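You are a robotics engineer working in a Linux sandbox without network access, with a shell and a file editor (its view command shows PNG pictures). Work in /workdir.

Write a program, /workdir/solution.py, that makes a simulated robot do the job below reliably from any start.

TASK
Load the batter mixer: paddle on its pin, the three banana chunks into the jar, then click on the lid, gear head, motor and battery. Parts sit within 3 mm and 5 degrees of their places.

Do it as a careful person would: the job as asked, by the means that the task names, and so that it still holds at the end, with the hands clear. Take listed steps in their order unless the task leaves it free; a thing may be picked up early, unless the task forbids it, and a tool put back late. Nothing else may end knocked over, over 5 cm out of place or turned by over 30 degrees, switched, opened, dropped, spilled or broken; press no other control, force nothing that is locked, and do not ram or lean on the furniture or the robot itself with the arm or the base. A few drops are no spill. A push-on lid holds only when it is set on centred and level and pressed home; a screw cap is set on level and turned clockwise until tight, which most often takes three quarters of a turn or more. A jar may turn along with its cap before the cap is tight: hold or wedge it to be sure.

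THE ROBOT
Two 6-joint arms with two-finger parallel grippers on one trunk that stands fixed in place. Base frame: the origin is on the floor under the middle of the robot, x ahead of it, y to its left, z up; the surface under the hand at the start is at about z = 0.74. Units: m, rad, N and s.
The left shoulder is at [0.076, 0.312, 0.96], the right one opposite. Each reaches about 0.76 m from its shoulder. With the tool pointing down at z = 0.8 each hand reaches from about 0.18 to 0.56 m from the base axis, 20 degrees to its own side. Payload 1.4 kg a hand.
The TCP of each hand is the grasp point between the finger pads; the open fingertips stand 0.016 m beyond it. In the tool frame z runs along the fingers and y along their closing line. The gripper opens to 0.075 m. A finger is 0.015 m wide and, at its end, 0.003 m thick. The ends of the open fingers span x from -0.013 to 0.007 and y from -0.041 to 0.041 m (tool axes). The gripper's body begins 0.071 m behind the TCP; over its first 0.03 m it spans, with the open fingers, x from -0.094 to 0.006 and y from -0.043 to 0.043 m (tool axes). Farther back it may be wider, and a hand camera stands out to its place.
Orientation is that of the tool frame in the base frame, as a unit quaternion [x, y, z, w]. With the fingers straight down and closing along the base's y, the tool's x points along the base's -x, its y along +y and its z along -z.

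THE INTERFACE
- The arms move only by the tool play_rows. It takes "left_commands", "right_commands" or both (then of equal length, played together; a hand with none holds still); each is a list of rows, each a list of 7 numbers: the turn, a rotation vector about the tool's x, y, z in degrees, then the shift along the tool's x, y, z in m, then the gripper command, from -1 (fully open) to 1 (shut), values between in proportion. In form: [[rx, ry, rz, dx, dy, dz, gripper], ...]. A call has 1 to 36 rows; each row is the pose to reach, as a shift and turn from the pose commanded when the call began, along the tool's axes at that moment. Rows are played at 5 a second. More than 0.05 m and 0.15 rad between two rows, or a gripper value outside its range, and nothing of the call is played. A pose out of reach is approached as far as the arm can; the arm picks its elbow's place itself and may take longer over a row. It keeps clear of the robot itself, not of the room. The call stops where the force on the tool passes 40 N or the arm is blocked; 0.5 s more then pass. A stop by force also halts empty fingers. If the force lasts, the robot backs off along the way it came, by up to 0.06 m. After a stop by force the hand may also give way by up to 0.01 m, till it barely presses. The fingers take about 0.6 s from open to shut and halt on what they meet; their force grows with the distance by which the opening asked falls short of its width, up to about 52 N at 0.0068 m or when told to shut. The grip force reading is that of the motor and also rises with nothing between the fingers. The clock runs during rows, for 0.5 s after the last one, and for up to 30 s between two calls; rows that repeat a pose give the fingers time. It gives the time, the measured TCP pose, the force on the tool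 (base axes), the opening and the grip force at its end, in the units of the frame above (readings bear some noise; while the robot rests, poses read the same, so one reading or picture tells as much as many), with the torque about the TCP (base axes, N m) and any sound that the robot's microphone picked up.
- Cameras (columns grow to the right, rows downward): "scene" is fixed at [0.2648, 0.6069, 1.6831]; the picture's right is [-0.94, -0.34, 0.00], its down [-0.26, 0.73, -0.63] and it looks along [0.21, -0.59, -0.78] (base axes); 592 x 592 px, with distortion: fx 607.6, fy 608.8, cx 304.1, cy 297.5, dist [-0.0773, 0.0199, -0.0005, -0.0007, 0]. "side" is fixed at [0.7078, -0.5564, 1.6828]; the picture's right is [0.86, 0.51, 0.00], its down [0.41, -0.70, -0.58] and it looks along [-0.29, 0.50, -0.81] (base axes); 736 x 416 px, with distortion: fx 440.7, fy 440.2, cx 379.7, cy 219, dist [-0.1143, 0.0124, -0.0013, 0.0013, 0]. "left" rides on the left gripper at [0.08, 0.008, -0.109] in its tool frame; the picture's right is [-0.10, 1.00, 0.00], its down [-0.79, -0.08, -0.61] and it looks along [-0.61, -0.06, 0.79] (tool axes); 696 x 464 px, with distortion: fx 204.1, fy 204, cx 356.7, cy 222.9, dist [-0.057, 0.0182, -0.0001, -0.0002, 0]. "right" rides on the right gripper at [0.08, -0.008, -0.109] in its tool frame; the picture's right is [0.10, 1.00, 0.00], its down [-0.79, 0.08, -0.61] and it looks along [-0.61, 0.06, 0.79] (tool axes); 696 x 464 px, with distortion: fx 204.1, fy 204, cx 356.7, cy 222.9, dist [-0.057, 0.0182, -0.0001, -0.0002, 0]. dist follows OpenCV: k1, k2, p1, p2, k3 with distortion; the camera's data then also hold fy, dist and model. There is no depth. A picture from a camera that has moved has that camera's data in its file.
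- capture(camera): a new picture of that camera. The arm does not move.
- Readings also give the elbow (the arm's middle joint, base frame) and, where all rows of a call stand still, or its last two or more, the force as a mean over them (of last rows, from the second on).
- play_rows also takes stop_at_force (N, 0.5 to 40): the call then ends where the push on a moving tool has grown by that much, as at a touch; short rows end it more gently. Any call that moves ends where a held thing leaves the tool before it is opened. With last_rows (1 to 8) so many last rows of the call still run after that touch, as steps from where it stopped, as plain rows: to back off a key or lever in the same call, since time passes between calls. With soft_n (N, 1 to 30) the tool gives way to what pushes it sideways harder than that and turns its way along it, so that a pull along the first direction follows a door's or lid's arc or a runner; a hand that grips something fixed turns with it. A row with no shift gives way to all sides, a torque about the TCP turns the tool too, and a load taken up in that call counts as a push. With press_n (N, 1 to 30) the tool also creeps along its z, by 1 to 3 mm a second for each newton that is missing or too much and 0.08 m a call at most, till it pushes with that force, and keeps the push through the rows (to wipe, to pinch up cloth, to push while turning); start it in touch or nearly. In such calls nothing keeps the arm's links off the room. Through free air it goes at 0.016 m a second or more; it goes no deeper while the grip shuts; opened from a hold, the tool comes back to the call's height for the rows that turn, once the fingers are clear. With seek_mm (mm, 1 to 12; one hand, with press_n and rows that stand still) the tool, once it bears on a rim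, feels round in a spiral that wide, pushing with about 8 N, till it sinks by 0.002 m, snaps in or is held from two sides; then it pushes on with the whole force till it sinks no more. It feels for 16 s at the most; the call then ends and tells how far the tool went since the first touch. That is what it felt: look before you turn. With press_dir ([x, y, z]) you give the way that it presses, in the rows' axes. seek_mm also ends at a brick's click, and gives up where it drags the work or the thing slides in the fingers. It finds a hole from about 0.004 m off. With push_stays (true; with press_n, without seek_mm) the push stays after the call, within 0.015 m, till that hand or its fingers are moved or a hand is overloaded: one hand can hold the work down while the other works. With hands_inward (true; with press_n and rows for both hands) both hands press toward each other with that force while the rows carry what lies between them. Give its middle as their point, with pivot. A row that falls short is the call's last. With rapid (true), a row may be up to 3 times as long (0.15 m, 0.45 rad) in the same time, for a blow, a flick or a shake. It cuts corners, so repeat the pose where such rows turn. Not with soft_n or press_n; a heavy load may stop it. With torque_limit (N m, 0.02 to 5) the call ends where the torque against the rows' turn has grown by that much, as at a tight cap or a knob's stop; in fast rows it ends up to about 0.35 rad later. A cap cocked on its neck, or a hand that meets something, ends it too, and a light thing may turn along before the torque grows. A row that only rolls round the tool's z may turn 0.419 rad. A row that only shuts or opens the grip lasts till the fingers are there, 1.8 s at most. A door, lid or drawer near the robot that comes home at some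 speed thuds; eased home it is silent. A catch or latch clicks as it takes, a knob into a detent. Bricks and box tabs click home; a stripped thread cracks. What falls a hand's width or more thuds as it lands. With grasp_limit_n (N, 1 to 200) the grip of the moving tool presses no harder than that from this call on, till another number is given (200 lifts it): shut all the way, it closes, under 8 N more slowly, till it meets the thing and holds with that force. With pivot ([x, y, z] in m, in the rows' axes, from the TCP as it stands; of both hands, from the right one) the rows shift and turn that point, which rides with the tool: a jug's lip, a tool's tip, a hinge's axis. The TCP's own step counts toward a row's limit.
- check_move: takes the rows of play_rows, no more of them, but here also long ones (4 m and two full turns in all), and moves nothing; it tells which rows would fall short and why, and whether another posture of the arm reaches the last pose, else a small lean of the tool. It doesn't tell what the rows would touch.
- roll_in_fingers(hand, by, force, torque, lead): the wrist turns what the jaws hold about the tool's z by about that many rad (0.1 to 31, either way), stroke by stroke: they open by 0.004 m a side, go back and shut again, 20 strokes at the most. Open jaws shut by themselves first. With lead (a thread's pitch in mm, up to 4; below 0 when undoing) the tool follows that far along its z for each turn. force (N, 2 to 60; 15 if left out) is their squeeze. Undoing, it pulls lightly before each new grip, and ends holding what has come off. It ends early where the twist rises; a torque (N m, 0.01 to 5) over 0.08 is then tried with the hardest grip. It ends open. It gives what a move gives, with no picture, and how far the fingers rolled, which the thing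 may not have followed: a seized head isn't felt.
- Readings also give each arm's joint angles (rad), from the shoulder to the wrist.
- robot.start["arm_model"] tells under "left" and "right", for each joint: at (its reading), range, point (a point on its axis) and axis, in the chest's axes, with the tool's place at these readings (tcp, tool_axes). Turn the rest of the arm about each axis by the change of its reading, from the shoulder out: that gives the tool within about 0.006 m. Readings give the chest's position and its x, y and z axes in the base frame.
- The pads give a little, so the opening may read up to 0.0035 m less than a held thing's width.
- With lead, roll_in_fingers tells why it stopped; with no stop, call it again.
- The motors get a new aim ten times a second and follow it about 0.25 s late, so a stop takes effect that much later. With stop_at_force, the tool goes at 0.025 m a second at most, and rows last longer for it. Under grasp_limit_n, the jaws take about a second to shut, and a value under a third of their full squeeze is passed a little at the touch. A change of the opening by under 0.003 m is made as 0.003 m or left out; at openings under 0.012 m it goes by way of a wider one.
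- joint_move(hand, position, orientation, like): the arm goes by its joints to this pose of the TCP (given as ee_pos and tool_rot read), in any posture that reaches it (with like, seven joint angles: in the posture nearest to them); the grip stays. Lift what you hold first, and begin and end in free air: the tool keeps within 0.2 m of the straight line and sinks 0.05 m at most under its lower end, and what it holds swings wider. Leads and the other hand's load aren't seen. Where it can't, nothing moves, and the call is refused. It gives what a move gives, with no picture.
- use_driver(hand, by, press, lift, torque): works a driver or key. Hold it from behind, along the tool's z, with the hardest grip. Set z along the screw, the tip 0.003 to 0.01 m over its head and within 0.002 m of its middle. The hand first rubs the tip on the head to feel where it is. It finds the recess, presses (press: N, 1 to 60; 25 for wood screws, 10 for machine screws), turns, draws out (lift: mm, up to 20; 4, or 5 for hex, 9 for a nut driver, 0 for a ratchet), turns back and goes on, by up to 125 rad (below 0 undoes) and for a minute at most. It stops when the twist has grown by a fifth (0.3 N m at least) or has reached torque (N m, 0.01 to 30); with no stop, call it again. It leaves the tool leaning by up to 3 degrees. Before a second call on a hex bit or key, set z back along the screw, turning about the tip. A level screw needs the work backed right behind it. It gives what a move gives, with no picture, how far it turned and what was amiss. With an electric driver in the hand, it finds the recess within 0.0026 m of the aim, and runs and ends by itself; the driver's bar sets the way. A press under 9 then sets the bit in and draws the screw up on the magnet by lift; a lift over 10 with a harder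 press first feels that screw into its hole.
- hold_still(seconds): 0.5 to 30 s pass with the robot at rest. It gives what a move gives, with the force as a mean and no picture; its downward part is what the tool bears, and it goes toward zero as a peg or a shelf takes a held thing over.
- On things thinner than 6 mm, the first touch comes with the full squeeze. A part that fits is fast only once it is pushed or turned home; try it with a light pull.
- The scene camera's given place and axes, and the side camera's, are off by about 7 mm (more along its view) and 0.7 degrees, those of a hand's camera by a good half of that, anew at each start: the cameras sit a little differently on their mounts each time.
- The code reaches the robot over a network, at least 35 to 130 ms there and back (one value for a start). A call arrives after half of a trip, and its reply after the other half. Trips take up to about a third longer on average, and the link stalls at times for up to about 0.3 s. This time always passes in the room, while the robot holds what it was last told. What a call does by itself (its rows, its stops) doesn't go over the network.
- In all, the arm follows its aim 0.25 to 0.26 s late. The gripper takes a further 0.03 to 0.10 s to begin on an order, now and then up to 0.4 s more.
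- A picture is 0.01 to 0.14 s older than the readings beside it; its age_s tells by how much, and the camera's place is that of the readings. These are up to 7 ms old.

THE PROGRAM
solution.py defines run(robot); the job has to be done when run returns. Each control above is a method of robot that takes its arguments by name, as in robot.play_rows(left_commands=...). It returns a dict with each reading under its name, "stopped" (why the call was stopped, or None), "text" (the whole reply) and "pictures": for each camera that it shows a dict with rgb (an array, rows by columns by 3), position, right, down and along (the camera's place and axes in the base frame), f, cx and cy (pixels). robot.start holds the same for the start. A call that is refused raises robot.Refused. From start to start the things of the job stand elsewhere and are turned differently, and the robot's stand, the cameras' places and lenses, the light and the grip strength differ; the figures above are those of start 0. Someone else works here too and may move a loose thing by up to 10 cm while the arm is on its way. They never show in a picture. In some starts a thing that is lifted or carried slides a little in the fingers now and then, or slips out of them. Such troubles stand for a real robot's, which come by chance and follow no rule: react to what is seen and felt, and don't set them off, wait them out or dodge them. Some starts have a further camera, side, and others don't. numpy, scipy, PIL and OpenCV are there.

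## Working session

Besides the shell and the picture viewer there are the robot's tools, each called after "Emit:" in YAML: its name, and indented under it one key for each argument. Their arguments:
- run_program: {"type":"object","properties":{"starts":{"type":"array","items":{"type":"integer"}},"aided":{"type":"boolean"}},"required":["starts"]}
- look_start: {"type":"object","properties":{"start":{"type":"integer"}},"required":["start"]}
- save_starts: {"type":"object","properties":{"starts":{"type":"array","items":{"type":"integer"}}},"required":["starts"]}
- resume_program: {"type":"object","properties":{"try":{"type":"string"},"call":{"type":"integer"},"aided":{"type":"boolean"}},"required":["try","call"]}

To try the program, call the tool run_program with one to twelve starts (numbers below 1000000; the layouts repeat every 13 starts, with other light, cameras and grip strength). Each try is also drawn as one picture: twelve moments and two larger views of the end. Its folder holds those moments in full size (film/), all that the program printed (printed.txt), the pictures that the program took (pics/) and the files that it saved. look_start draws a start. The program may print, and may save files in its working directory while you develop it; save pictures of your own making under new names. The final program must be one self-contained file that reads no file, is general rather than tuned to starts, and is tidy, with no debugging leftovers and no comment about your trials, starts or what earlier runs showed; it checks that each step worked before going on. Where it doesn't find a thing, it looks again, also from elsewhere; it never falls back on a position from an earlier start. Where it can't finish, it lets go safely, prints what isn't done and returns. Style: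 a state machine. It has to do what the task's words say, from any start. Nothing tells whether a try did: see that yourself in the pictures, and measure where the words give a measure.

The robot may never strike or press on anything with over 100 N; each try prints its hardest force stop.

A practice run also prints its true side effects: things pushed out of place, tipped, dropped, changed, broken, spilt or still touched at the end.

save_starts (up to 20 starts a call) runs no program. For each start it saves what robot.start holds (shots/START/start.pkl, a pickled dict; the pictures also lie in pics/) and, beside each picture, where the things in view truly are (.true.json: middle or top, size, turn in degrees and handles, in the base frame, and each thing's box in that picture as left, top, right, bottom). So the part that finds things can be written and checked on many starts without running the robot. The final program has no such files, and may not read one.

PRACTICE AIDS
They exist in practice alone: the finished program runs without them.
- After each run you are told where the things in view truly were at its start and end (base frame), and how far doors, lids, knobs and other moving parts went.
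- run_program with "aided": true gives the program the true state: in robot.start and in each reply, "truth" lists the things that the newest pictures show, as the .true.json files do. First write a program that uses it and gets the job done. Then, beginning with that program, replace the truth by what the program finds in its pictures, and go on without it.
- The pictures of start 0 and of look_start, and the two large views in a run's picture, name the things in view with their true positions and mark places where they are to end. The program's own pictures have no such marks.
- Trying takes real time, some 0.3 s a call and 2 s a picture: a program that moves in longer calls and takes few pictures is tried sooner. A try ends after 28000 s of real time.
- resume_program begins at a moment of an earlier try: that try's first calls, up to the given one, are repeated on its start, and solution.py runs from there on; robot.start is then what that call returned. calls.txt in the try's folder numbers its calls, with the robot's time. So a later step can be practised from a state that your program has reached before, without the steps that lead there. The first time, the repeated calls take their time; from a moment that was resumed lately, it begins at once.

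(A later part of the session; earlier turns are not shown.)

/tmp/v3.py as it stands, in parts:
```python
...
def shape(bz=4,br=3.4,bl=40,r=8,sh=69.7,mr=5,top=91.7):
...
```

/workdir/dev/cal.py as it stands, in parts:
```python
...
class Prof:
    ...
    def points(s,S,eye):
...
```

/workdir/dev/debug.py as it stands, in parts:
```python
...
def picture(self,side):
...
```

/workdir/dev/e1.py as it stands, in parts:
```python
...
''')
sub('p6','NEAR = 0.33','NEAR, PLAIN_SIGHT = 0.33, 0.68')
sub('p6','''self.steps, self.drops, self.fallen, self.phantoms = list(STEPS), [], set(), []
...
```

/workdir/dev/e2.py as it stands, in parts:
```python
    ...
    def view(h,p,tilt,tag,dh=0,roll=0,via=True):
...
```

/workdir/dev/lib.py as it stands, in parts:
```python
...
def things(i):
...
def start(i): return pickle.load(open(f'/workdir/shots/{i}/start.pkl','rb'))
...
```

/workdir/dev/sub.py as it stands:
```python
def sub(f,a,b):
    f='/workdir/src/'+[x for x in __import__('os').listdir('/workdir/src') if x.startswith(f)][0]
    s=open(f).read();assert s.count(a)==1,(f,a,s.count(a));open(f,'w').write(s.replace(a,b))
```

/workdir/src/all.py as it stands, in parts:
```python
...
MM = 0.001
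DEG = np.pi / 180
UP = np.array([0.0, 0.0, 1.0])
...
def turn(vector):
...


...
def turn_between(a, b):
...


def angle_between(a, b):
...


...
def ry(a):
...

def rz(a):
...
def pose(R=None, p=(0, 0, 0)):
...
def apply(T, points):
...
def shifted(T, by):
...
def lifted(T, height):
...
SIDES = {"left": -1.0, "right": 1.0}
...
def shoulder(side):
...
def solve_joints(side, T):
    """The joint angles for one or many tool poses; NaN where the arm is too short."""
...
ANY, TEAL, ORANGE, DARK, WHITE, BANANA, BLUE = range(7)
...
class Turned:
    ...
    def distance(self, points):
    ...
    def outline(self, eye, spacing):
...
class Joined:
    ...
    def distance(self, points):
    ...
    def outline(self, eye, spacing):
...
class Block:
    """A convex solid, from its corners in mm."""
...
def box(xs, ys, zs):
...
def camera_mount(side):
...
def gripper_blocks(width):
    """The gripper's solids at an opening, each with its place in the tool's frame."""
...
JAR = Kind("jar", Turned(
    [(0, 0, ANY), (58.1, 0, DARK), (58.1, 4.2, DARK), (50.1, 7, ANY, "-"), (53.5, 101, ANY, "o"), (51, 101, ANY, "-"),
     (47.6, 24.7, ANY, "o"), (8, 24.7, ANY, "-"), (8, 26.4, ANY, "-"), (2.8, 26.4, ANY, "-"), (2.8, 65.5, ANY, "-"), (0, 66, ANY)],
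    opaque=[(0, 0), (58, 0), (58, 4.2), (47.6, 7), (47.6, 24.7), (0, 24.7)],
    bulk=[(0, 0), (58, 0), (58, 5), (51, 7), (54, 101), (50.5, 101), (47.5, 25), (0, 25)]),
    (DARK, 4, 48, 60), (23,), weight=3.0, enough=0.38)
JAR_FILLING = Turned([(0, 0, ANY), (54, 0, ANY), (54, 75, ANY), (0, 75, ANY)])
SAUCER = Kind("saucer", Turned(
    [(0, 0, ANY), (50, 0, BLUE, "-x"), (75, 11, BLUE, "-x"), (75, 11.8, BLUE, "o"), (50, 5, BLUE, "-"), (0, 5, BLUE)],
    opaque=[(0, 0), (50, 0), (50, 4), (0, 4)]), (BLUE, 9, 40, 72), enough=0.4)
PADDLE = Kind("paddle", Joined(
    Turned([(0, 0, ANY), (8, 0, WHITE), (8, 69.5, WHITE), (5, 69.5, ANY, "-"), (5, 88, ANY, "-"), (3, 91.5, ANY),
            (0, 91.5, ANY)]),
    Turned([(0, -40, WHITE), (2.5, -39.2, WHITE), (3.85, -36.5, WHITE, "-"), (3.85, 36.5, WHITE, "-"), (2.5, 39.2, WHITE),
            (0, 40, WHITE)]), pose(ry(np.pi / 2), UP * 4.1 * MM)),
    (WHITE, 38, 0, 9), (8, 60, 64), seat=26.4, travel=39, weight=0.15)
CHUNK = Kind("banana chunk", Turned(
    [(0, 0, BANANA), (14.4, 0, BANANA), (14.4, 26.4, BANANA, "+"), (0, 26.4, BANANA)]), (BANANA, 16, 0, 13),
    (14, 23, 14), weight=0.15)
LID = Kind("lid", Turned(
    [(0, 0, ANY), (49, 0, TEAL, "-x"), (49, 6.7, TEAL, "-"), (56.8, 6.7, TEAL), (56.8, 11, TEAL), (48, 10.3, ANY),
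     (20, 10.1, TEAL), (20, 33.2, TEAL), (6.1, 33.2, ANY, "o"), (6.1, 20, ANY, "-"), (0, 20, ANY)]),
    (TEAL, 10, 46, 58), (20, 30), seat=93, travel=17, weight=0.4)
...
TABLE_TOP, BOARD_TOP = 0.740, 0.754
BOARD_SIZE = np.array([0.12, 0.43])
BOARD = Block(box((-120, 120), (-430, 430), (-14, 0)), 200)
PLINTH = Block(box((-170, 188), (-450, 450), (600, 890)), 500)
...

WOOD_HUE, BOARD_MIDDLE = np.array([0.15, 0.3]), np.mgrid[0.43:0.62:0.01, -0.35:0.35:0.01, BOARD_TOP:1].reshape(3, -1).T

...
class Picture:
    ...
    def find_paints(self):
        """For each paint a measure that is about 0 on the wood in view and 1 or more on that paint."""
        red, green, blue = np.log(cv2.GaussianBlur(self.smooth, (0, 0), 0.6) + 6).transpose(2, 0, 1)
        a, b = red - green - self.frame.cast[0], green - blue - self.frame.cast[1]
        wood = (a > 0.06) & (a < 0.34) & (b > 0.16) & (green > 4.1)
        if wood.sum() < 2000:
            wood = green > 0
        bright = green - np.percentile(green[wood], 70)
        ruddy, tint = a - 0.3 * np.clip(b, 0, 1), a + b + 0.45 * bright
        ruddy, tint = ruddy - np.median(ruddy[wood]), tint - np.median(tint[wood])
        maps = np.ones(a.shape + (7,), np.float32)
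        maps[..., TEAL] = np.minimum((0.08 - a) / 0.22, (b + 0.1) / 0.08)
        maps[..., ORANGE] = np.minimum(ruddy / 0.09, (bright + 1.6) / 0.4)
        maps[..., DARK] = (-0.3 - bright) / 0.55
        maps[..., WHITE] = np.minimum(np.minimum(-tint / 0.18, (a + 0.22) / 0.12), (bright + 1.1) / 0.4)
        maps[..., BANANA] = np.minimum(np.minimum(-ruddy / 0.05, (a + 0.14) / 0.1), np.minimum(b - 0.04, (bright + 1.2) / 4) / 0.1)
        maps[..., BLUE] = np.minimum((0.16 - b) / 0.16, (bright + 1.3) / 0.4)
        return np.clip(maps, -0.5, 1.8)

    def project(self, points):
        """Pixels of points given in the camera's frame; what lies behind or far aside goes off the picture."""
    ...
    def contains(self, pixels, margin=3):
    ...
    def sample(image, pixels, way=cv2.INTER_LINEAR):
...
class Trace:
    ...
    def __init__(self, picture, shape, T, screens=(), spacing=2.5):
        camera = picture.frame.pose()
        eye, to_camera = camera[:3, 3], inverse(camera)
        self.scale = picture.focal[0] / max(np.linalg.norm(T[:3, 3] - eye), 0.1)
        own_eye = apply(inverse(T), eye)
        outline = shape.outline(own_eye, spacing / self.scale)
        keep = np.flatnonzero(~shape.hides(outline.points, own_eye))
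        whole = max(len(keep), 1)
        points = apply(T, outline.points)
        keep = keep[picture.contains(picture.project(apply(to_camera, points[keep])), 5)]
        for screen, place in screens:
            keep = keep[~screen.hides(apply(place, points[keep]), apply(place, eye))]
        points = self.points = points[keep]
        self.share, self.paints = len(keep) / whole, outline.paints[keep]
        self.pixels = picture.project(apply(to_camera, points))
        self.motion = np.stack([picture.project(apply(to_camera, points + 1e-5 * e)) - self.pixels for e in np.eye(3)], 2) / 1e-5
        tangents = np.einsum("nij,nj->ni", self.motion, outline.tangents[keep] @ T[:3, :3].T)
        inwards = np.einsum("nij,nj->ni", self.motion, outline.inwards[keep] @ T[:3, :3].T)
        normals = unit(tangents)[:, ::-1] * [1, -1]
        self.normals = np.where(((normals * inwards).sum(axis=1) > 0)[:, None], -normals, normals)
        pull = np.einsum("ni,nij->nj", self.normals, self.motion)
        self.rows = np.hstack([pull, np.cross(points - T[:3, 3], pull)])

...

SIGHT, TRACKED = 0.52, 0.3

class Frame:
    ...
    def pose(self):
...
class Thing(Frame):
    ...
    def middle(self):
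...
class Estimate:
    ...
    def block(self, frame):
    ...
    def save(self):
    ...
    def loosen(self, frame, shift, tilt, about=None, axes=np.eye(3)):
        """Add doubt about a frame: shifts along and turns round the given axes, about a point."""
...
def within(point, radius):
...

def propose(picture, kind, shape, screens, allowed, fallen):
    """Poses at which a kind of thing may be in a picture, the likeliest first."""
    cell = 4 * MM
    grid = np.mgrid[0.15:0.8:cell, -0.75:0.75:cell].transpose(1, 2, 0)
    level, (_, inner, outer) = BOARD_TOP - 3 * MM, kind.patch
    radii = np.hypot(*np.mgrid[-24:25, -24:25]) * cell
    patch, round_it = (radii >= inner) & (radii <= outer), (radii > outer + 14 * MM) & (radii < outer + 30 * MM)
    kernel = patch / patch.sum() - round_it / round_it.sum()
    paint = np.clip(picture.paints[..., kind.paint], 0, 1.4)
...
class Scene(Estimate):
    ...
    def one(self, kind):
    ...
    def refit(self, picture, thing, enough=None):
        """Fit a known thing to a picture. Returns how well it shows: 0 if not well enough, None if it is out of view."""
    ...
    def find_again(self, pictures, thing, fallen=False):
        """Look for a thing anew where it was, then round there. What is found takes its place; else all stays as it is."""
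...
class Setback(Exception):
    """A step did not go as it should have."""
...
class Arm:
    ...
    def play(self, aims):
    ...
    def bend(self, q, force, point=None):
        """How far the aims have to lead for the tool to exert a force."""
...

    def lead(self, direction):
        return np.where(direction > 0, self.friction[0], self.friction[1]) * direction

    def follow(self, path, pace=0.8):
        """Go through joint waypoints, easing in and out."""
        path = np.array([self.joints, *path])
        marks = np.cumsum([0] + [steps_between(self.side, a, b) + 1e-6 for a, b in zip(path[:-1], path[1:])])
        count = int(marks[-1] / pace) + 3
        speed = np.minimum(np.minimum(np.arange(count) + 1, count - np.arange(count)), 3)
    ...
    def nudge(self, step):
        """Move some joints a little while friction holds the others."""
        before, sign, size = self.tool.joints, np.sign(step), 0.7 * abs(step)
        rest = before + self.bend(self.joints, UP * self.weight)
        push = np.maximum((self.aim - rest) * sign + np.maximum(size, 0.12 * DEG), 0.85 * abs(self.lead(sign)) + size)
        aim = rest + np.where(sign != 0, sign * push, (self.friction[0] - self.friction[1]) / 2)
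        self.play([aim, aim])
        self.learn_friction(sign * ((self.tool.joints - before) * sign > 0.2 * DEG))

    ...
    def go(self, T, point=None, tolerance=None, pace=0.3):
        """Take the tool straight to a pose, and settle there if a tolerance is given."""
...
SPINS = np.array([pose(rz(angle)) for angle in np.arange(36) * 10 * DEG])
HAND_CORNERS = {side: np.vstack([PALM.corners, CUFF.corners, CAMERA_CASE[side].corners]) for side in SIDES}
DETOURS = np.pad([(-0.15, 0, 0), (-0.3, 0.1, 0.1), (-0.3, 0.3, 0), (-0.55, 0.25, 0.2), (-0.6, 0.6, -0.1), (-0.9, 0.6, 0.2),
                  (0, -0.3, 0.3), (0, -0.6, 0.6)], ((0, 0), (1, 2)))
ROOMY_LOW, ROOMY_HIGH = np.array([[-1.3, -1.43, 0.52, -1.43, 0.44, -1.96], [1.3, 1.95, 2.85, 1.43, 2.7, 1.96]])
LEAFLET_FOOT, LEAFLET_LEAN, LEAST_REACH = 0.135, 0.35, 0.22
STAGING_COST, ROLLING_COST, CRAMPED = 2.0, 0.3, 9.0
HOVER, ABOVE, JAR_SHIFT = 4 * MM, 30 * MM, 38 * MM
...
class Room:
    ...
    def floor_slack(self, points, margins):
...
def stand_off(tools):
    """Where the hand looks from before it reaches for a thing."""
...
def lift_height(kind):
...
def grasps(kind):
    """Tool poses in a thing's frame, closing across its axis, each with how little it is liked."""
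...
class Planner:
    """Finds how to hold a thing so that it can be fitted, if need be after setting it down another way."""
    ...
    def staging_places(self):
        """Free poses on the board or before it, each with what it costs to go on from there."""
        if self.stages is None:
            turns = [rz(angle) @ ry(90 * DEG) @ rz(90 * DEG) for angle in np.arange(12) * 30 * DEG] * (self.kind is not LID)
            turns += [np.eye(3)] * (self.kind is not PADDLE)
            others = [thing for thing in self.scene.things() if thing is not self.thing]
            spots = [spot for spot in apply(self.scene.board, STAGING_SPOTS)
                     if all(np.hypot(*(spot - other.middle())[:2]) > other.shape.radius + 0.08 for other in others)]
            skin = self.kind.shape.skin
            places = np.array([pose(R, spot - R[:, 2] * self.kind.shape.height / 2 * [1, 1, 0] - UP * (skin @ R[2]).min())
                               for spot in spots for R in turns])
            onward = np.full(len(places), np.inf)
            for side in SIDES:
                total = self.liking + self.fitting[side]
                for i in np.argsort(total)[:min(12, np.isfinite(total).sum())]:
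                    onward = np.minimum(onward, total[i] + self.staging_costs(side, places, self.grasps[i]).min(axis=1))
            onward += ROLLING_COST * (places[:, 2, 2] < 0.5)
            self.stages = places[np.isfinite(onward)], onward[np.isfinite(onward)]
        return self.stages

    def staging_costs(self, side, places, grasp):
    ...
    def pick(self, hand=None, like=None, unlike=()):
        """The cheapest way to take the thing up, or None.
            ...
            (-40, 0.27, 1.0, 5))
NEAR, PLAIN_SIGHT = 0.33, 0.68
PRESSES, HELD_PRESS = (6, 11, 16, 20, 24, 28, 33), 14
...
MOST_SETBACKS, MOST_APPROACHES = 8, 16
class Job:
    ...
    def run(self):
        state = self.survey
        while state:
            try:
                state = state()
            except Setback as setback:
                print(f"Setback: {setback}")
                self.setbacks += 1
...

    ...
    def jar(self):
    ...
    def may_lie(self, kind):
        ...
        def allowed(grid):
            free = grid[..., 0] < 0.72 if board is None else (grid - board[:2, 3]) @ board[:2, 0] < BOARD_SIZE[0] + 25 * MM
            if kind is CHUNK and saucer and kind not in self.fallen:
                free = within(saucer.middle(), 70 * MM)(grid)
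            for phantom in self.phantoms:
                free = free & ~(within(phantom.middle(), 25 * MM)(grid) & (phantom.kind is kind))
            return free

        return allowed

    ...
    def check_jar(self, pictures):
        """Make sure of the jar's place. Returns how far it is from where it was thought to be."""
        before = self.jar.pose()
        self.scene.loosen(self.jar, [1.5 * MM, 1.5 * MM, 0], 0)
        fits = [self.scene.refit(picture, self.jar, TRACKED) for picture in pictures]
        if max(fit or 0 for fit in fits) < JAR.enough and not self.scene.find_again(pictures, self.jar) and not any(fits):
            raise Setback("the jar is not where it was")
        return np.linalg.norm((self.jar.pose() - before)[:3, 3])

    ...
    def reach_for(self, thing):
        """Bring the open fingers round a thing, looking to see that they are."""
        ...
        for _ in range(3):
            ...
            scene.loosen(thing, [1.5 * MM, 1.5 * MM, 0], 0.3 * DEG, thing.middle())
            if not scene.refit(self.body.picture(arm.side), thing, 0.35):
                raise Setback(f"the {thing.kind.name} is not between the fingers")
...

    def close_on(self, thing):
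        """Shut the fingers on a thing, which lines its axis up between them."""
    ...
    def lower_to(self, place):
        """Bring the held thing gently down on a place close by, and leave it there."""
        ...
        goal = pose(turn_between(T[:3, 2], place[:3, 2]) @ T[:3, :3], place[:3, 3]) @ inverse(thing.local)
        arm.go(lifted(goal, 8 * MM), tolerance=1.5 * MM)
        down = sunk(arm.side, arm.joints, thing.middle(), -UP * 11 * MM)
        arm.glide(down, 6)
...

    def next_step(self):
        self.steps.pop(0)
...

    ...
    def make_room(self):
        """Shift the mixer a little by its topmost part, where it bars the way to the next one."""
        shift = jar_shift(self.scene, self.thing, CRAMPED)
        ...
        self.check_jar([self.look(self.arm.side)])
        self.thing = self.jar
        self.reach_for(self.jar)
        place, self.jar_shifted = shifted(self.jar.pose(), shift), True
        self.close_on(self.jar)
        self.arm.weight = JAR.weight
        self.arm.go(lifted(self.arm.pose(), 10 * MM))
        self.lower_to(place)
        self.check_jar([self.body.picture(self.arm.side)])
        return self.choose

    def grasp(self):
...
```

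```bash
cd /workdir/dev && cp -r ../src /tmp/src_037 && cat > ed1.py <<'EOF'
from sub import sub
sub('p2','(23,), weight=3.0, enough=0.38)','(23,), weight=4.6, enough=0.38)')
sub('p6','''        arm.go(lifted(goal, 8 * MM), tolerance=1.5 * MM)
        down =''','''        skin = apply(place, thing.kind.shape.skin)
        foot = np.append(skin[:, :2].mean(axis=0), skin[:, 2].min())
        arm.go(lifted(goal, 8 * MM), foot + UP * 8 * MM, 1.5 * MM)
        down =''')
sub('p6','''    def next_step(self):''','''    def move_mixer(self, place):
        """Carry the mixer by its topmost part to a place close by, and look where it has come to stand."""
        self.thing = self.jar
        self.reach_for(self.jar)
        self.jar_shifted = True
        self.close_on(self.jar)
        self.arm.weight = JAR.weight
        self.arm.go(lifted(self.arm.pose(), 10 * MM))
        self.lower_to(place)
        self.check_jar([self.body.picture(self.arm.side)])

    def next_step(self):''')
sub('p6','''        self.thing = self.jar
        self.reach_for(self.jar)
        place, self.jar_shifted = shifted(self.jar.pose(), shift), True
        self.close_on(self.jar)
        self.arm.weight = JAR.weight
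        self.arm.go(lifted(self.arm.pose(), 10 * MM))
        self.lower_to(place)
        self.check_jar([self.body.picture(self.arm.side)])
        return self.choose
''','''        start = self.jar.pose()
        for _ in range(2):
            self.move_mixer(shifted(start, shift))
            if np.linalg.norm((self.jar.pose() - start)[:2, 3]) < JAR_SHIFT + 7 * MM:
                break
        return self.choose
''')
sub('p6','"""Shift the mixer a little by its topmost part, where it bars the way to the next one."""','"""Shift the mixer a little where it bars the way to the next part, and back again if it went too far."""')
sub('p3','SIGHT, TRACKED = 0.52, 0.3','SIGHT = 0.52\nTRACKED, GLIMPSED, PLAIN_SIGHT = 0.3, 0.35, 0.68')
sub('p6','NEAR, PLAIN_SIGHT = 0.33, 0.68','NEAR = 0.33')
sub('p6','thing, 0.35):','thing, GLIMPSED):')
sub('p6','except Setback as setback:','except (Setback, ValueError) as setback:')
sub('p6','''        before = self.jar.pose()
        self.scene.loosen(self.jar, [1.5''','''        if self.jar is None:
            raise Setback("no jar in sight")
        before = self.jar.pose()
        self.scene.loosen(self.jar, [1.5''')
EOF
python3 ed1.py && sed -i 's/except Setback as e: L(.  !! .,e);raise/except Setback as e: L("  !! ",e);raise\n        except Exception: L("  !! EXC",traceback.format_exc());raise/' debug.py && tail -22 debug.py | head -8; cd ..; awk 'length>120{c++} END{print c}' src/p[0-9]*.py; awk 'length>120{print FILENAME":"FNR": "$0}' src/p[0-9]*.py
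```

```text
    def g(self):
        Dbg.state=name;L(f'== {name} {self.steps[0].name if self.steps else ""} #{Dbg.n} t={Dbg.t:.0f} real={time.time()-Dbg.t0:.0f}')
        if name in SAVE_AT:
            d={k:v for k,v in vars(self).items() if k not in('body','scene','arms','thing','arm','steps','pick','survey','fallen','phantoms','handle')}
            pickle.dump(dict(n=Dbg.n,state=name,scene=dump_scene(self.scene),vars=d,steps=[k.name for k in self.steps],fallen=[k.name for k in self.fallen],pick=self.pick and tuple(self.pick),handle=self.handle and tuple(self.handle),thing=self.scene.frames.index(self.thing) if self.thing in self.scene.frames else None,arm=self.arm and self.arm.side,arms={s:{k:v for k,v in vars(a).items() if k not in('body','tool')} for s,a in self.arms.items()}),open(f'state{Dbg.n}_{name}.pkl','wb'))
        if STOP(self,name): return None
        try: return f(self)
        except Setback as e: L("  !! ",e);raise
48
src/p2_shapes.py:130:         a, b, R = self.first.outline(eye, spacing), self.second.outline(apply(self.back, eye), spacing), self.place[:3, :3]
src/p2_shapes.py:163:         points = np.vstack([np.linspace(corners[a], corners[b], 2 + int(np.linalg.norm(corners[a] - corners[b]) / MM / grain))
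src/p2_shapes.py:167:         self.points, self.span = np.vstack([self.corners, points[spread]]), np.linalg.norm(corners - self.middle, axis=1).max()
src/p2_shapes.py:206: CAMERA_CASE = {side: Block(np.vstack([apply(camera_mount(side), np.array(box((-15, 15), (-15, 15), (-26, 2))) * MM) / MM,
src/p2_shapes.py:259:      (47.6, 24.7, ANY, "o"), (8, 24.7, ANY, "-"), (8, 26.4, ANY, "-"), (2.8, 26.4, ANY, "-"), (2.8, 65.5, ANY, "-"), (0, 66, ANY)],
src/p2_shapes.py:270:     Turned([(0, -40, WHITE), (2.5, -39.2, WHITE), (3.85, -36.5, WHITE, "-"), (3.85, 36.5, WHITE, "-"), (2.5, 39.2, WHITE),
src/p2_shapes.py:281:     [(0, 14.2, ANY), (20.5, 14.2, ANY, "-"), (20.5, 0, DARK, "-"), (25.8, 0, DARK), (25.8, 25.2, DARK), (23.5, 31.5, DARK),
src/p2_shapes.py:286:      (23.4, 76.8, ANY), (21.3, 77.9, ANY), (14.8, 77.9, DARK), (14.8, 85.8, DARK), (12.1, 87.5, DARK), (0, 87.5, DARK)]),
src/p2_shapes.py:289:     [(0, 10, ANY), (16, 10, ANY, "-"), (16, 0, ORANGE, "+"), (23.45, 0, ORANGE), (23.45, 31.3, ORANGE), (22.2, 34, ORANGE),
src/p3_vision.py:53:         maps[..., BANANA] = np.minimum(np.minimum(-ruddy / 0.05, (a + 0.14) / 0.1), np.minimum(b - 0.04, (bright + 1.2) / 4) / 0.1)
src/p3_vision.py:83:         return np.where(paints == ANY, 0.8, np.clip(0.5 + 1.5 * (inside - outside), 0, 1) * np.clip(0.45 + inside, 0.1, 1))
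src/p3_vision.py:142:         self.motion = np.stack([picture.project(apply(to_camera, points + 1e-5 * e)) - self.pixels for e in np.eye(3)], 2) / 1e-5
src/p3_vision.py:386:     found = [T for score, T in sorted(found, key=lambda each: -each[0]) if score > 0 and allowed(apply(T, UP * kind.patch[0])[:2])]
src/p3_vision.py:387:     return [T for i, T in enumerate(found) if not any(abs((T - other) * [0.02, 0.02, 0.02, 1]).max() < 0.003 for other in found[:i])]
src/p3_vision.py:430:         screens = [(thing.shape, thing.pose()) for thing in self.things() if thing is not but and thing.kind is not SAUCER]
src/p3_vision.py:439:         """Fit a known thing to a picture. Returns how well it shows: 0 if not well enough, None if it is out of view."""
src/p3_vision.py:492:                     fits.append((evidence * (1.15 if rank < len(guesses) else 1.05 if T[2, 2] > 0.99 else 1), self.save()))
src/p3_vision.py:500:         """Look for a thing anew where it was, then round there. What is found takes its place; else all stays as it is."""
src/p3_vision.py:526:         for edge, spans in ((flanks, (0.12, 0, 0.1)), (ends, (0, 0.22, 0)), (flanks, (0.012, 0, 0.012)), (ends, (0, 0.012, 0))):
src/p4_motion.py:121:         The jaws go by whole millimetres and add a long step if they end short of what is asked, so a little less is asked.
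src/p4_motion.py:193:         """Move the joints that differ from a goal evenly to it; friction holds the others, and the wrist is left yielding."""
src/p4_motion.py:195:         lead = np.where(sign != 0, self.lead(sign) * [1, 1, 1, 0.7, 0.7, 0.7], (self.friction[0] - self.friction[1]) / 2)
src/p4_motion.py:196:         self.play([q - self.tool.local + lead + self.bend(q, UP * self.weight) for q in np.linspace(self.joints, goal, rows)])
src/p4_motion.py:243:     path = solve_joints(side, np.array([pose(turn(swing * k) @ start[:3, :3], start[:3, 3] + shift * k) for k in shares]))
src/p5_plan.py:8: DETOURS = np.pad([(-0.15, 0, 0), (-0.3, 0.1, 0.1), (-0.3, 0.3, 0), (-0.55, 0.25, 0.2), (-0.6, 0.6, -0.1), (-0.9, 0.6, 0.2),
src/p5_plan.py:56:         self.blocks = [(block, inverse(T), apply(T, block.middle)) for q in others for block, T in arm_blocks(other.side, q, OPENING)]
src/p5_plan.py:58:         self.tips = np.vstack([apply(place, block.corners) for block, place in gripper_blocks(width)[:4]] + [HAND_CORNERS[side]])
src/p5_plan.py:62:         behind = self.leaflet + LEAFLET_LEAN * local[..., 2] - local[..., 0] + 10 * MM + np.maximum(abs(local[..., 1]) - 0.36, 0)
src/p5_plan.py:76:         slack = min(self.floor_slack(points, margins), np.hypot(*(T[:3, 3] - shoulder(self.side))[:2]) - LEAST_REACH, 40 * MM)
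src/p5_plan.py:82:                 slack = min(slack, min(*gaps, (shape.distance(apply(back, points[near])) - margins[near]).min()) - berth)
src/p5_plan.py:144:         for moves in (DETOURS, *(DETOURS * shuffle(1, 0.3, DETOURS.shape) + shuffle(0, 0.2, DETOURS.shape) for _ in range(4))):
src/p5_plan.py:169:     return np.stack([tools, (tools + stand_off(tools)) / 2, stand_off(tools), lifted(tools, lift_height(kind))], axis=-3)
src/p5_plan.py:226:             turns = [rz(angle) @ ry(90 * DEG) @ rz(90 * DEG) for angle in np.arange(12) * 30 * DEG] * (self.kind is not LID)
src/p5_plan.py:232:             places = np.array([pose(R, spot - R[:, 2] * self.kind.shape.height / 2 * [1, 1, 0] - UP * (skin @ R[2]).min())
src/p5_plan.py:252:         tools, grasp = (T @ SPINS @ self.grasps[:, None]).reshape(-1, 4, 4), np.repeat(np.arange(len(self.grasps)), len(SPINS))
src/p5_plan.py:284:                         known[grasp[i]] = (self.staging_costs(side, places, self.grasps[grasp[i]]).min(axis=1) + onward).min()
src/p5_plan.py:324:         gaps = [np.hypot(*(jar.middle() - other.middle())[:2]) - other.shape.radius for other in scene.things() if other is not jar]
src/p5_plan.py:338:     for around, depth, swing, tilt in itertools.product(range(0, 360, 20), (30, 20, 10, 0), (-30, 0, 30), range(15, 70, 10)):
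src/p5_plan.py:342:         costs.append(0.025 * (30 - depth) + sum(3 * max(0, 1 - np.hypot(*(spot - each)[:2]) / (40 * MM)) for each in taken))
src/p6_task.py:36:                 state = None if state == self.give_up else self.recover if self.setbacks <= MOST_SETBACKS else self.give_up
src/p6_task.py:105:             free = grid[..., 0] < 0.72 if board is None else (grid - board[:2, 3]) @ board[:2, 0] < BOARD_SIZE[0] + 25 * MM
src/p6_task.py:155:             scene.loosen(thing, spread * np.array([1.5, 0.3, 1.5]) * MM, spread * np.array([1, 2, 1]) * DEG, T[:3, 3], T[:3, :3])
src/p6_task.py:156:             fits.append(((scene.refit(picture, thing, TRACKED) or 0) * (0.55 if swing else 0.85 if fits else 1), scene.save()))
src/p6_task.py:172:         if max(fit or 0 for fit in fits) < JAR.enough and not self.scene.find_again(pictures, self.jar) and not any(fits):
src/p6_task.py:189:         return np.log(picture.sample(picture.smooth, pixels[None])[0, :, :2].mean(axis=1) + 6) * picture.contains(pixels)
src/p6_task.py:246:             thing.local = pose(turn_between(axis, axis * [1, 0, 1]), crossing * [1, 0, 1]) @ shifted(thing.local, -crossing)
src/p6_task.py:328:         self.pick = Planner(scene, thing).pick(unlike=[T for setbacks, T in self.tried.items() if setbacks < self.setbacks])
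src/p6_task.py:347:         if (np.linalg.norm(self.thing.middle() - middle) > 12 * MM or angle_between(self.thing.pose()[:3, 2], axis) > 12 * DEG
```

```bash
cd /workdir/dev && cat sub.py && cp -r ../src /tmp/src_pre_tidy && cat > ed2.py <<'EOF'
from sub import sub
# p2
sub('p2','''        a, b, R = self.first.outline(eye, spacing), self.second.outline(apply(self.back, eye), spacing), self.place[:3, :3]
''','''        a, b = self.first.outline(eye, spacing), self.second.outline(apply(self.back, eye), spacing)
        R = self.place[:3, :3]
''')
sub('p2','''        points = np.vstack([np.linspace(corners[a], corners[b], 2 + int(np.linalg.norm(corners[a] - corners[b]) / MM / grain))
                            for a, b in sorted(sides)])
''','''        points = np.vstack([np.linspace(a, b, 2 + int(np.linalg.norm(a - b) / MM / grain))
                            for a, b in corners[np.array(sorted(sides))]])
''')
sub('p2','''        self.points, self.span = np.vstack([self.corners, points[spread]]), np.linalg.norm(corners - self.middle, axis=1).max()
''','''        self.points = np.vstack([self.corners, points[spread]])
        self.span = np.linalg.norm(corners - self.middle, axis=1).max()
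''')
sub('p2','''CAMERA_CASE = {side: Block(np.vstack([apply(camera_mount(side), np.array(box((-15, 15), (-15, 15), (-26, 2))) * MM) / MM,
                                      box((0,), (-10, 10), (-125, -150))]), 20) for side in SIDES}
''','''def camera_case(side):
    housing = apply(camera_mount(side), np.array(box((-15, 15), (-15, 15), (-26, 2))) * MM) / MM
    return Block(np.vstack([housing, box((0,), (-10, 10), (-125, -150))]), 20)


CAMERA_CASE = {side: camera_case(side) for side in SIDES}
''')
sub('p2','''(53.5, 101, ANY, "o"), (51, 101, ANY, "-"),
     (47.6, 24.7, ANY, "o"), (8, 24.7, ANY, "-"), (8, 26.4, ANY, "-"), (2.8, 26.4, ANY, "-"), (2.8, 65.5, ANY, "-"), (0, 66, ANY)],''','''(53.5, 101, ANY, "o"), (51, 101, ANY, "-"),
     (47.6, 24.7, ANY, "o"), (8, 24.7, ANY, "-"), (8, 26.4, ANY, "-"), (2.8, 26.4, ANY, "-"), (2.8, 65.5, ANY, "-"),
     (0, 66, ANY)],''')
sub('p2','''(3.85, 36.5, WHITE, "-"), (2.5, 39.2, WHITE),
            (0, 40, WHITE)])''','''(3.85, 36.5, WHITE, "-"),
            (2.5, 39.2, WHITE), (0, 40, WHITE)])''')
sub('p2','''(25.8, 25.2, DARK), (23.5, 31.5, DARK),
     (11.9, 31.5, ANY),''','''(25.8, 25.2, DARK),
     (23.5, 31.5, DARK), (11.9, 31.5, ANY),''')
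sub('p2','''(14.8, 85.8, DARK), (12.1, 87.5, DARK), (0, 87.5, DARK)]),''','''(14.8, 85.8, DARK), (12.1, 87.5, DARK),
     (0, 87.5, DARK)]),''')
sub('p2','''(23.45, 31.3, ORANGE), (22.2, 34, ORANGE),
     (19.65, 36, ORANGE),''','''(23.45, 31.3, ORANGE),
     (22.2, 34, ORANGE), (19.65, 36, ORANGE),''')
# p3
sub('p3','''WOOD_HUE, BOARD_MIDDLE = np.array([0.15, 0.3]), np.mgrid[''','''WOOD_HUE = np.array([0.15, 0.3])
BOARD_MIDDLE = np.mgrid[''')
sub('p3','''np.minimum(np.minimum(-tint / 0.18, (a + 0.22) / 0.12), (bright + 1.1) / 0.4)''','''np.min([-tint / 0.18, (a + 0.22) / 0.12, (bright + 1.1) / 0.4], axis=0)''')
sub('p3','''np.minimum(np.minimum(-ruddy / 0.05, (a + 0.14) / 0.1), np.minimum(b - 0.04, (bright + 1.2) / 4) / 0.1)''','''np.min([-ruddy / 0.05, (a + 0.14) / 0.1, (b - 0.04) / 0.1, (bright + 1.2) / 0.4], axis=0)''')
sub('p3','''        return np.where(paints == ANY, 0.8, np.clip(0.5 + 1.5 * (inside - outside), 0, 1) * np.clip(0.45 + inside, 0.1, 1))
''','''        fit = np.clip(0.5 + 1.5 * (inside - outside), 0, 1) * np.clip(0.45 + inside, 0.1, 1)
        return np.where(paints == ANY, 0.8, fit)
''')
sub('p3','''        self.motion = np.stack([picture.project(apply(to_camera, points + 1e-5 * e)) - self.pixels for e in np.eye(3)], 2) / 1e-5
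        tangents = np.einsum("nij,nj->ni", self.motion, outline.tangents[keep] @ T[:3, :3].T)
        inwards = np.einsum("nij,nj->ni", self.motion, outline.inwards[keep] @ T[:3, :3].T)
''','''        nudged = [picture.project(apply(to_camera, points + 1e-5 * axis)) for axis in np.eye(3)]
        motion = np.stack(nudged - self.pixels, axis=2) / 1e-5
        tangents = np.einsum("nij,nj->ni", motion, outline.tangents[keep] @ T[:3, :3].T)
        inwards = np.einsum("nij,nj->ni", motion, outline.inwards[keep] @ T[:3, :3].T)
''')
sub('p3','self.normals, self.motion)','self.normals, motion)')
sub('p3','''    found = [T for score, T in sorted(found, key=lambda each: -each[0]) if score > 0 and allowed(apply(T, UP * kind.patch[0])[:2])]
    return [T for i, T in enumerate(found) if not any(abs((T - other) * [0.02, 0.02, 0.02, 1]).max() < 0.003 for other in found[:i])]
''','''    found.sort(key=lambda each: -each[0])
    poses = [T for score, T in found if score > 0 and allowed(apply(T, UP * kind.patch[0])[:2])]
    return [T for i, T in enumerate(poses) if not any(much_alike(T, other) for other in poses[:i])]
''')
sub('p3','''def propose(picture''','''def much_alike(T, other):
    difference = abs(T - other)
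    return difference[:3, :3].max() < 0.15 and difference[:3, 3].max() < 3 * MM


def propose(picture''')
sub('p3','''        screens = [(thing.shape, thing.pose()) for thing in self.things() if thing is not but and thing.kind is not SAUCER]
''','''        screens = [(thing.shape, thing.pose()) for thing in self.things()
                   if thing is not but and thing.kind is not SAUCER]
''')
sub('p3','"""Fit a known thing to a picture. Returns how well it shows: 0 if not well enough, None if it is out of view."""','"""Fit a known thing to a picture. Returns how well it shows: 0 if not well enough, None if out of view."""')
sub('p3','''                    fits.append((evidence * (1.15 if rank < len(guesses) else 1.05 if T[2, 2] > 0.99 else 1), self.save()))
''','''                    favour = 1.15 if rank < len(guesses) else 1.05 if T[2, 2] > 0.99 else 1
                    fits.append((evidence * favour, self.save()))
''')
sub('p3','"""Look for a thing anew where it was, then round there. What is found takes its place; else all stays as it is."""','"""Look for a thing anew where it was, then round there. What is found takes its place, if anything is."""')
sub('p3','''        for edge, spans in ((flanks, (0.12, 0, 0.1)), (ends, (0, 0.22, 0)), (flanks, (0.012, 0, 0.012)), (ends, (0, 0.012, 0))):
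''','''        for edge, spans in ((flanks, (0.12, 0, 0.1)), (ends, (0, 0.22, 0)),
                            (flanks, (0.012, 0, 0.012)), (ends, (0, 0.012, 0))):
''')
# p4
sub('p4','The jaws go by whole millimetres and add a long step if they end short of what is asked, so a little less is asked.','The jaws go by whole millimetres and add a long step if they end short, so a little less is asked of them.')
sub('p4','"""Move the joints that differ from a goal evenly to it; friction holds the others, and the wrist is left yielding."""','"""Move the joints that differ from a goal evenly to it, the wrist yielding; friction holds the others."""')
sub('p4','''        lead = np.where(sign != 0, self.lead(sign) * [1, 1, 1, 0.7, 0.7, 0.7], (self.friction[0] - self.friction[1]) / 2)
        self.play([q - self.tool.local + lead + self.bend(q, UP * self.weight) for q in np.linspace(self.joints, goal, rows)])
''','''        lead = np.where(sign != 0, self.lead(sign) * [1, 1, 1, 0.7, 0.7, 0.7], self.idle_lead())
        self.play([q - self.tool.local + lead + self.bend(q, UP * self.weight)
                   for q in np.linspace(self.joints, goal, rows)])
''')
sub('p4','aim = rest + np.where(sign != 0, sign * push, (self.friction[0] - self.friction[1]) / 2)','aim = rest + np.where(sign != 0, sign * push, self.idle_lead())')
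sub('p4','''    def lead(self, direction):
        return np.where(direction > 0, self.friction[0], self.friction[1]) * direction
''','''    def lead(self, direction):
        """How far the aims have to lead for the joints to move one way or the other."""
        return np.where(direction > 0, self.friction[0], self.friction[1]) * direction

    def idle_lead(self):
        """The lead that is farthest from moving the joints either way."""
        return (self.friction[0] - self.friction[1]) / 2
''')
sub('p4','''    path = solve_joints(side, np.array([pose(turn(swing * k) @ start[:3, :3], start[:3, 3] + shift * k) for k in shares]))
''','''    tools = [pose(turn(swing * share) @ start[:3, :3], start[:3, 3] + shift * share) for share in shares]
    path = solve_joints(side, np.array(tools))
''')
# p5
sub('p5','''(-0.55, 0.25, 0.2), (-0.6, 0.6, -0.1), (-0.9, 0.6, 0.2),
                  (0, -0.3, 0.3),''','''(-0.55, 0.25, 0.2), (-0.6, 0.6, -0.1),
                  (-0.9, 0.6, 0.2), (0, -0.3, 0.3),''')
sub('p5','''apply(T, block.middle)) for q in others for block, T''','''apply(T, block.middle))
                       for q in others for block, T''')
sub('p5','''        self.tips = np.vstack([apply(place, block.corners) for block, place in gripper_blocks(width)[:4]] + [HAND_CORNERS[side]])
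''','''        fingers = [apply(place, block.corners) for block, place in gripper_blocks(width)[:4]]
        self.tips = np.vstack(fingers + [HAND_CORNERS[side]])
''')
sub('p5','''        behind = self.leaflet + LEAFLET_LEAN * local[..., 2] - local[..., 0] + 10 * MM + np.maximum(abs(local[..., 1]) - 0.36, 0)
        gaps = [points[..., 2] - TABLE_TOP, BOARD.distance(local), behind, PLINTH.distance(points)]
''','''        before = self.leaflet + LEAFLET_LEAN * local[..., 2] - local[..., 0] + 10 * MM
        beside = np.maximum(abs(local[..., 1]) - LEAFLET_HALF_WIDTH, 0)
        gaps = [points[..., 2] - TABLE_TOP, BOARD.distance(local), before + beside, PLINTH.distance(points)]
''')
sub('p5','LEAFLET_FOOT, LEAFLET_LEAN, LEAST_REACH = 0.135, 0.35, 0.22','LEAFLET_FOOT, LEAFLET_LEAN, LEAFLET_HALF_WIDTH = 0.135, 0.35, 0.36\nLEAST_REACH = 0.22')
sub('p5','''        slack = min(self.floor_slack(points, margins), np.hypot(*(T[:3, 3] - shoulder(self.side))[:2]) - LEAST_REACH, 40 * MM)
''','''        reach = np.hypot(*(T[:3, 3] - shoulder(self.side))[:2])
        slack = min(self.floor_slack(points, margins), reach - LEAST_REACH, 40 * MM)
''')
sub('p5','''                slack = min(slack, min(*gaps, (shape.distance(apply(back, points[near])) - margins[near]).min()) - berth)
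''','''                gaps.append((shape.distance(apply(back, points[near])) - margins[near]).min())
                slack = min(slack, min(gaps) - berth)
''')
sub('p5','''        for moves in (DETOURS, *(DETOURS * shuffle(1, 0.3, DETOURS.shape) + shuffle(0, 0.2, DETOURS.shape) for _ in range(4))):
''','''        varied = [DETOURS * shuffle(1, 0.3, DETOURS.shape) + shuffle(0, 0.2, DETOURS.shape) for _ in range(4)]
        for moves in (DETOURS, *varied):
''')
sub('p5','''    return np.stack([tools, (tools + stand_off(tools)) / 2, stand_off(tools), lifted(tools, lift_height(kind))], axis=-3)
''','''    """For tool poses at a thing, all the poses that the hand goes through to take it up."""
    before = stand_off(tools)
    return np.stack([tools, (tools + before) / 2, before, lifted(tools, lift_height(kind))], axis=-3)
''')
sub('p5','''            turns = [rz(angle) @ ry(90 * DEG) @ rz(90 * DEG) for angle in np.arange(12) * 30 * DEG] * (self.kind is not LID)
            turns += [np.eye(3)] * (self.kind is not PADDLE)
''','''            lying = [rz(angle) @ ry(90 * DEG) @ rz(90 * DEG) for angle in np.arange(12) * 30 * DEG]
            turns = lying * (self.kind is not LID) + [np.eye(3)] * (self.kind is not PADDLE)
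''')
sub('p5','''            skin = self.kind.shape.skin
            places = np.array([pose(R, spot - R[:, 2] * self.kind.shape.height / 2 * [1, 1, 0] - UP * (skin @ R[2]).min())
''','''            skin, height = self.kind.shape.skin, self.kind.shape.height
            places = np.array([pose(R, spot - R[:, 2] * height / 2 * [1, 1, 0] - UP * (skin @ R[2]).min())
''')
sub('p5','''        tools, grasp = (T @ SPINS @ self.grasps[:, None]).reshape(-1, 4, 4), np.repeat(np.arange(len(self.grasps)), len(SPINS))
''','''        tools = (T @ SPINS @ self.grasps[:, None]).reshape(-1, 4, 4)
        grasp = np.repeat(np.arange(len(self.grasps)), len(SPINS))
''')
sub('p5','''                        known[grasp[i]] = (self.staging_costs(side, places, self.grasps[grasp[i]]).min(axis=1) + onward).min()
''','''                        setting_down = self.staging_costs(side, places, self.grasps[grasp[i]]).min(axis=1)
                        known[grasp[i]] = (setting_down + onward).min()
''')
sub('p5','''other.shape.radius for other in scene.things() if other is not jar]''','''other.shape.radius
                for other in scene.things() if other is not jar]''')
sub('p5','''itertools.product(range(0, 360, 20), (30, 20, 10, 0), (-30, 0, 30), range(15, 70, 10)):''','''itertools.product(range(0, 360, 20), (30, 20, 10, 0), (-30, 0, 30),
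                                                        range(15, 70, 10)):''')
sub('p5','''        costs.append(0.025 * (30 - depth) + sum(3 * max(0, 1 - np.hypot(*(spot - each)[:2]) / (40 * MM)) for each in taken))
''','''        overlap = sum(max(0, 1 - np.hypot(*(spot - each)[:2]) / (40 * MM)) for each in taken)
        costs.append(0.025 * (30 - depth) + 3 * overlap)
''')
# p6
sub('p6','''                state = None if state == self.give_up else self.recover if self.setbacks <= MOST_SETBACKS else self.give_up
''','''                if state == self.give_up:
                    return
                state = self.recover if self.setbacks <= MOST_SETBACKS else self.give_up
''')
sub('p6','''            free = grid[..., 0] < 0.72 if board is None else (grid - board[:2, 3]) @ board[:2, 0] < BOARD_SIZE[0] + 25 * MM
            if kind is CHUNK and saucer and kind not in self.fallen:
                free = within(saucer.middle(), 70 * MM)(grid)
''','''            if kind is CHUNK and saucer and kind not in self.fallen:
                free = within(saucer.middle(), 70 * MM)(grid)
            elif board is None:
                free = grid[..., 0] < FARTHEST
            else:
                free = (grid - board[:2, 3]) @ board[:2, 0] < BOARD_SIZE[0] + 25 * MM
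''')
sub('p6','NEAR = 0.33','NEAR, FARTHEST = 0.33, 0.72')
sub('p6','''            scene.loosen(thing, spread * np.array([1.5, 0.3, 1.5]) * MM, spread * np.array([1, 2, 1]) * DEG, T[:3, 3], T[:3, :3])
            fits.append(((scene.refit(picture, thing, TRACKED) or 0) * (0.55 if swing else 0.85 if fits else 1), scene.save()))
''','''            shift, tilt = spread * np.array([1.5, 0.3, 1.5]) * MM, spread * np.array([1, 2, 1]) * DEG
            scene.loosen(thing, shift, tilt, T[:3, 3], T[:3, :3])
            favour = 0.55 if swing else 0.85 if fits else 1
            fits.append(((scene.refit(picture, thing, TRACKED) or 0) * favour, scene.save()))
''')
sub('p6','''        fits = [self.scene.refit(picture, self.jar, TRACKED) for picture in pictures]
        if max(fit or 0 for fit in fits) < JAR.enough and not self.scene.find_again(pictures, self.jar) and not any(fits):
''','''        best = max([self.scene.refit(picture, self.jar, TRACKED) or 0 for picture in pictures])
        if best < JAR.enough and not self.scene.find_again(pictures, self.jar) and not best:
''')
sub('p6','''        return np.log(picture.sample(picture.smooth, pixels[None])[0, :, :2].mean(axis=1) + 6) * picture.contains(pixels)
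''','''        yellow = picture.sample(picture.smooth, pixels[None])[0, :, :2].mean(axis=1)
        return np.log(yellow + 6) * picture.contains(pixels)
''')
sub('p6','''            thing.local = pose(turn_between(axis, axis * [1, 0, 1]), crossing * [1, 0, 1]) @ shifted(thing.local, -crossing)
''','''            between_pads = pose(turn_between(axis, axis * [1, 0, 1]), crossing * [1, 0, 1])
            thing.local = between_pads @ shifted(thing.local, -crossing)
''')
sub('p6','''        self.pick = Planner(scene, thing).pick(unlike=[T for setbacks, T in self.tried.items() if setbacks < self.setbacks])
''','''        failed = [T for setbacks, T in self.tried.items() if setbacks < self.setbacks]
        self.pick = Planner(scene, thing).pick(unlike=failed)
''')
sub('p6','''        if (np.linalg.norm(self.thing.middle() - middle) > 12 * MM or angle_between(self.thing.pose()[:3, 2], axis) > 12 * DEG
                or np.linalg.norm((arm.pose() - stand_off(goal))[:3, 3]) > 18 * MM):
''','''        if (np.linalg.norm(self.thing.middle() - middle) > 12 * MM
                or angle_between(self.thing.pose()[:3, 2], axis) > 12 * DEG
                or np.linalg.norm((arm.pose() - stand_off(goal))[:3, 3]) > 18 * MM):
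''')
EOF
python3 ed2.py; cd ..; awk 'length>120{print FILENAME":"FNR": "$0}' src/p[0-9]*.py; grep -n "motion\b" src/p[0-9]*.py dev/debug.py dev/lib.py; cat dev/r3.py dev/sv.py; cat dev/t7.py | head -30
```

```text
def sub(f,a,b):
    f='/workdir/src/'+[x for x in __import__('os').listdir('/workdir/src') if x.startswith(f)][0]
    s=open(f).read();assert s.count(a)==1,(f,a,s.count(a));open(f,'w').write(s.replace(a,b))
src/p3_vision.py:145:        motion = np.stack(nudged - self.pixels, axis=2) / 1e-5
src/p3_vision.py:146:        tangents = np.einsum("nij,nj->ni", motion, outline.tangents[keep] @ T[:3, :3].T)
src/p3_vision.py:147:        inwards = np.einsum("nij,nj->ni", motion, outline.inwards[keep] @ T[:3, :3].T)
src/p3_vision.py:150:        pull = np.einsum("ni,nij->nj", self.normals, motion)
from rp import *
from multiprocessing import Pool
def job(run):
    out=[]
    for i,e in enumerate(pics(run)):
        S,p=get(e,'before');A=load_scene(e.get('after') or e['before'])
        for t,x in zip(S.things(),range(99)):
            if t.kind in(PEG,) or np.linalg.norm(t.middle()-p.frame.pose()[:3,3])>.33 or t.parent is not None: continue
            sv=S.save();S.loosen(t,[1.5*MM,1.5*MM,0],0.3*DEG,t.middle())
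            q=S.fit(p,t,t.shape,S.screens(p,t),.301);S.restore(sv)
            if q is not None: out.append(((run,i,e['state'],t.kind.name,x),q))
    return out
if __name__=='__main__':
    cv2.setNumThreads(1)
    runs=[f.split('/')[3] for f in sorted(glob.glob('/workdir/runs/03[34]_*/pics.pkl'))]
    with Pool(2) as p: o=dict(sum(p.map(job,runs),[]))
    pickle.dump(o,open(sys.argv[1],'wb'))
    if len(sys.argv)>2:
        b=pickle.load(open(sys.argv[2],'rb'))
        for k in KINDS:
            d=np.array([(b[x],o[x]) for x in o if x in b and x[3]==k])
            if len(d): print(k,len(d),d.mean(axis=0),'ok',(d>=KINDS[k].enough).mean(axis=0),'up',(d[:,1]-d[:,0]>.1).sum(),'down',(d[:,1]-d[:,0]<-.1).sum())
from rp import *
from multiprocessing import Pool
Q=lambda r,h:np.array(r[h+'_joint angles'])[[0,1,3,4,5,6]]
def cases():
    out=[]
    for f in sorted(glob.glob('/workdir/runs/010_*/sv.pkl')): out.append(f)
    for f in sorted(glob.glob('/workdir/runs/0[3-9]*/pics.pkl')+glob.glob('/workdir/runs/013*/pics.pkl')): out.append(f)
    return out
def job(f):
    i=int(f.split('start')[1].split('/')[0]);D=pickle.load(open(f,'rb'))
    if f.endswith('sv.pkl'):
        th=list({(t['name'],tuple(t['centre'])):t for e in D for t in e[4]}.values());S=Scene({h:Q(D[-1][2],h) for h in SIDES})
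        ps={D[j][0]:Picture(D[j][3],S.cameras[D[j][0]]) for j in (2,5)}
    else:
        if D[0]['state']!='survey' or not D[0]['truth']: return None
        th=D[0]['truth']+D[1]['truth'];S=Scene({fr[1]:fr[4] for fr in D[0]['before']['frames'][:2]});ps={e['side']:Picture(dict(e['pic'],rgb=rgb(e)),S.cameras[e['side']]) for e in D[:2]}
    J=Job.__new__(Job);J.scene=S;J.steps=list(STEPS);J.fallen=set();J.phantoms=[];t0=time.time();P=[ps[s] for s in SIDES]
    for s in SIDES: S.align_camera(ps[s],s)
    J.gather(P,[JAR,SAUCER]);S.find_board(P);J.gather(P,SEARCH_ORDER)
    txt=f'{i} L{i%13} {time.time()-t0:.0f}s '
    for k in NAMES.values():
        if not S.things(k): txt+=f' NO-{k.name}'
        for t in S.things(k):
            c=[x for x in th if NAMES.get(x['name']) is k]
            if not c: continue
            tt=min(c,key=lambda x:np.linalg.norm(t.middle()-x['centre']));sv=S.save();q=max(S.fit(p,t,t.shape,S.screens(p,t),9) or 0 for p in P)
            txt+=f" {k.name[:3]} {q:.2f}/{np.linalg.norm(t.middle()-tt['centre'])*1000:.0f}"
            if k in(GEAR,MOTOR,BATTERY): txt+=f"/{angle_between(t.pose()[:3,2],UP)/DEG-tt['tilt']:.0f}"
            if k is MOTOR: txt+=f"h{np.arctan2(t.pose()[1,2],t.pose()[0,2])/DEG:.0f}"
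    return txt,i,dump_scene(S)
if __name__=='__main__':
    cv2.setNumThreads(1)
    with Pool(2) as p: out=[o for o in p.map(job,cases()) if o]
    for o in sorted(out,key=lambda o:o[1]%13): print(o[0])
    pickle.dump([(o[1],o[2]) for o in out],open('surveys.pkl','wb'))
from lays import *
from multiprocessing import Pool
LY=pickle.load(open('lays.pkl','rb'));HEAD={0:7,1:142,2:127,3:-86,4:-131,5:147,6:9,7:129,8:54,9:-154,10:-163,11:-141,12:-45}
def build(L,flip=0,rng=None,jit=0):
    S=Scene(PARKED)
    for t in LY[L]:
        if 'board' in t['name']: S.board=pose(rz((t['yaw']+90)*DEG),(*t['centre'][:2],BOARD_TOP))
        k=NAMES.get(t['name'])
        if not k: continue
        T=true_pose(t)
        if k is MOTOR: R=rz((HEAD[L]+flip)*DEG)@ry(np.pi/2);T=pose(R,np.array(t['centre'])-R[:,2]*.044)
        if t['tilt'] and k is not MOTOR:
            if t['tilt']<60: R=rz((-136 if k is GEAR else -90)*DEG)@ry(t['tilt']*DEG);T=pose(R,np.array(t['centre'])-R[:,2]*k.shape.height/2)
        S.add(Thing(k,T))
    if rng is not None:
        d=np.append(rng.normal(0,.008,2),0);S.board=shifted(S.board,d+np.append(rng.normal(0,.005,2),0))
        for t in S.things(): t.local=shifted(t.local,d+np.append(rng.normal(0,.002,2),0))
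    return S
def desc(side,T):
    q=solve_joints(side,T);return f"t{angle_between(T[:3,2],-UP)/DEG:.0f} s{q[0]/DEG:.0f} e{q[2]/DEG:.0f} y{q[4]/DEG-90:.0f} r{q[5]/DEG:.0f}"
def handle(S,t,taken):
    k=t.kind;txt='';jar=S.one(JAR)
    for rounds in range(4):
        P=Planner(S,t);pk=P.pick()
        if pk is None: return txt+' NO PICK'
        cost,side,G,op,staged=pk;T=t.pose()@G;th=np.arctan2(-G[2,0],-G[2,2])/DEG
        txt+=f' | {side} c{cost:.1f} sk{np.arcsin(G[2,1])/DEG:.0f} th{th:.0f} h{G[2,3]*1000:.0f} [{desc(side,T)}] sl{Room(S,side,op,close=[t]).slack(solve_joints(side,T))*1000:.0f}'
        q0=solve_joints(side,stand_off(T));r=Room(S,side,op).route(PARKED[side],q0);txt+=f' R{r and len(r)}'
        S.tools[side].joints=solve_joints(side,T);S.attach(t,S.tools[side]);q1=solve_joints(side,lifted(T,lift_height(k)));S.tools[side].joints=q1;S.widths[side]=2*k.grip_radius
        if abs(G[2,1])>.05: a=t.local[:3,2];c=t.local[:3,3]-a*(t.local[:3,3]@a);t.local=pose(turn_between(a,a*[1,0,1]),c*[1,0,1])@shifted(t.local,-c)
```

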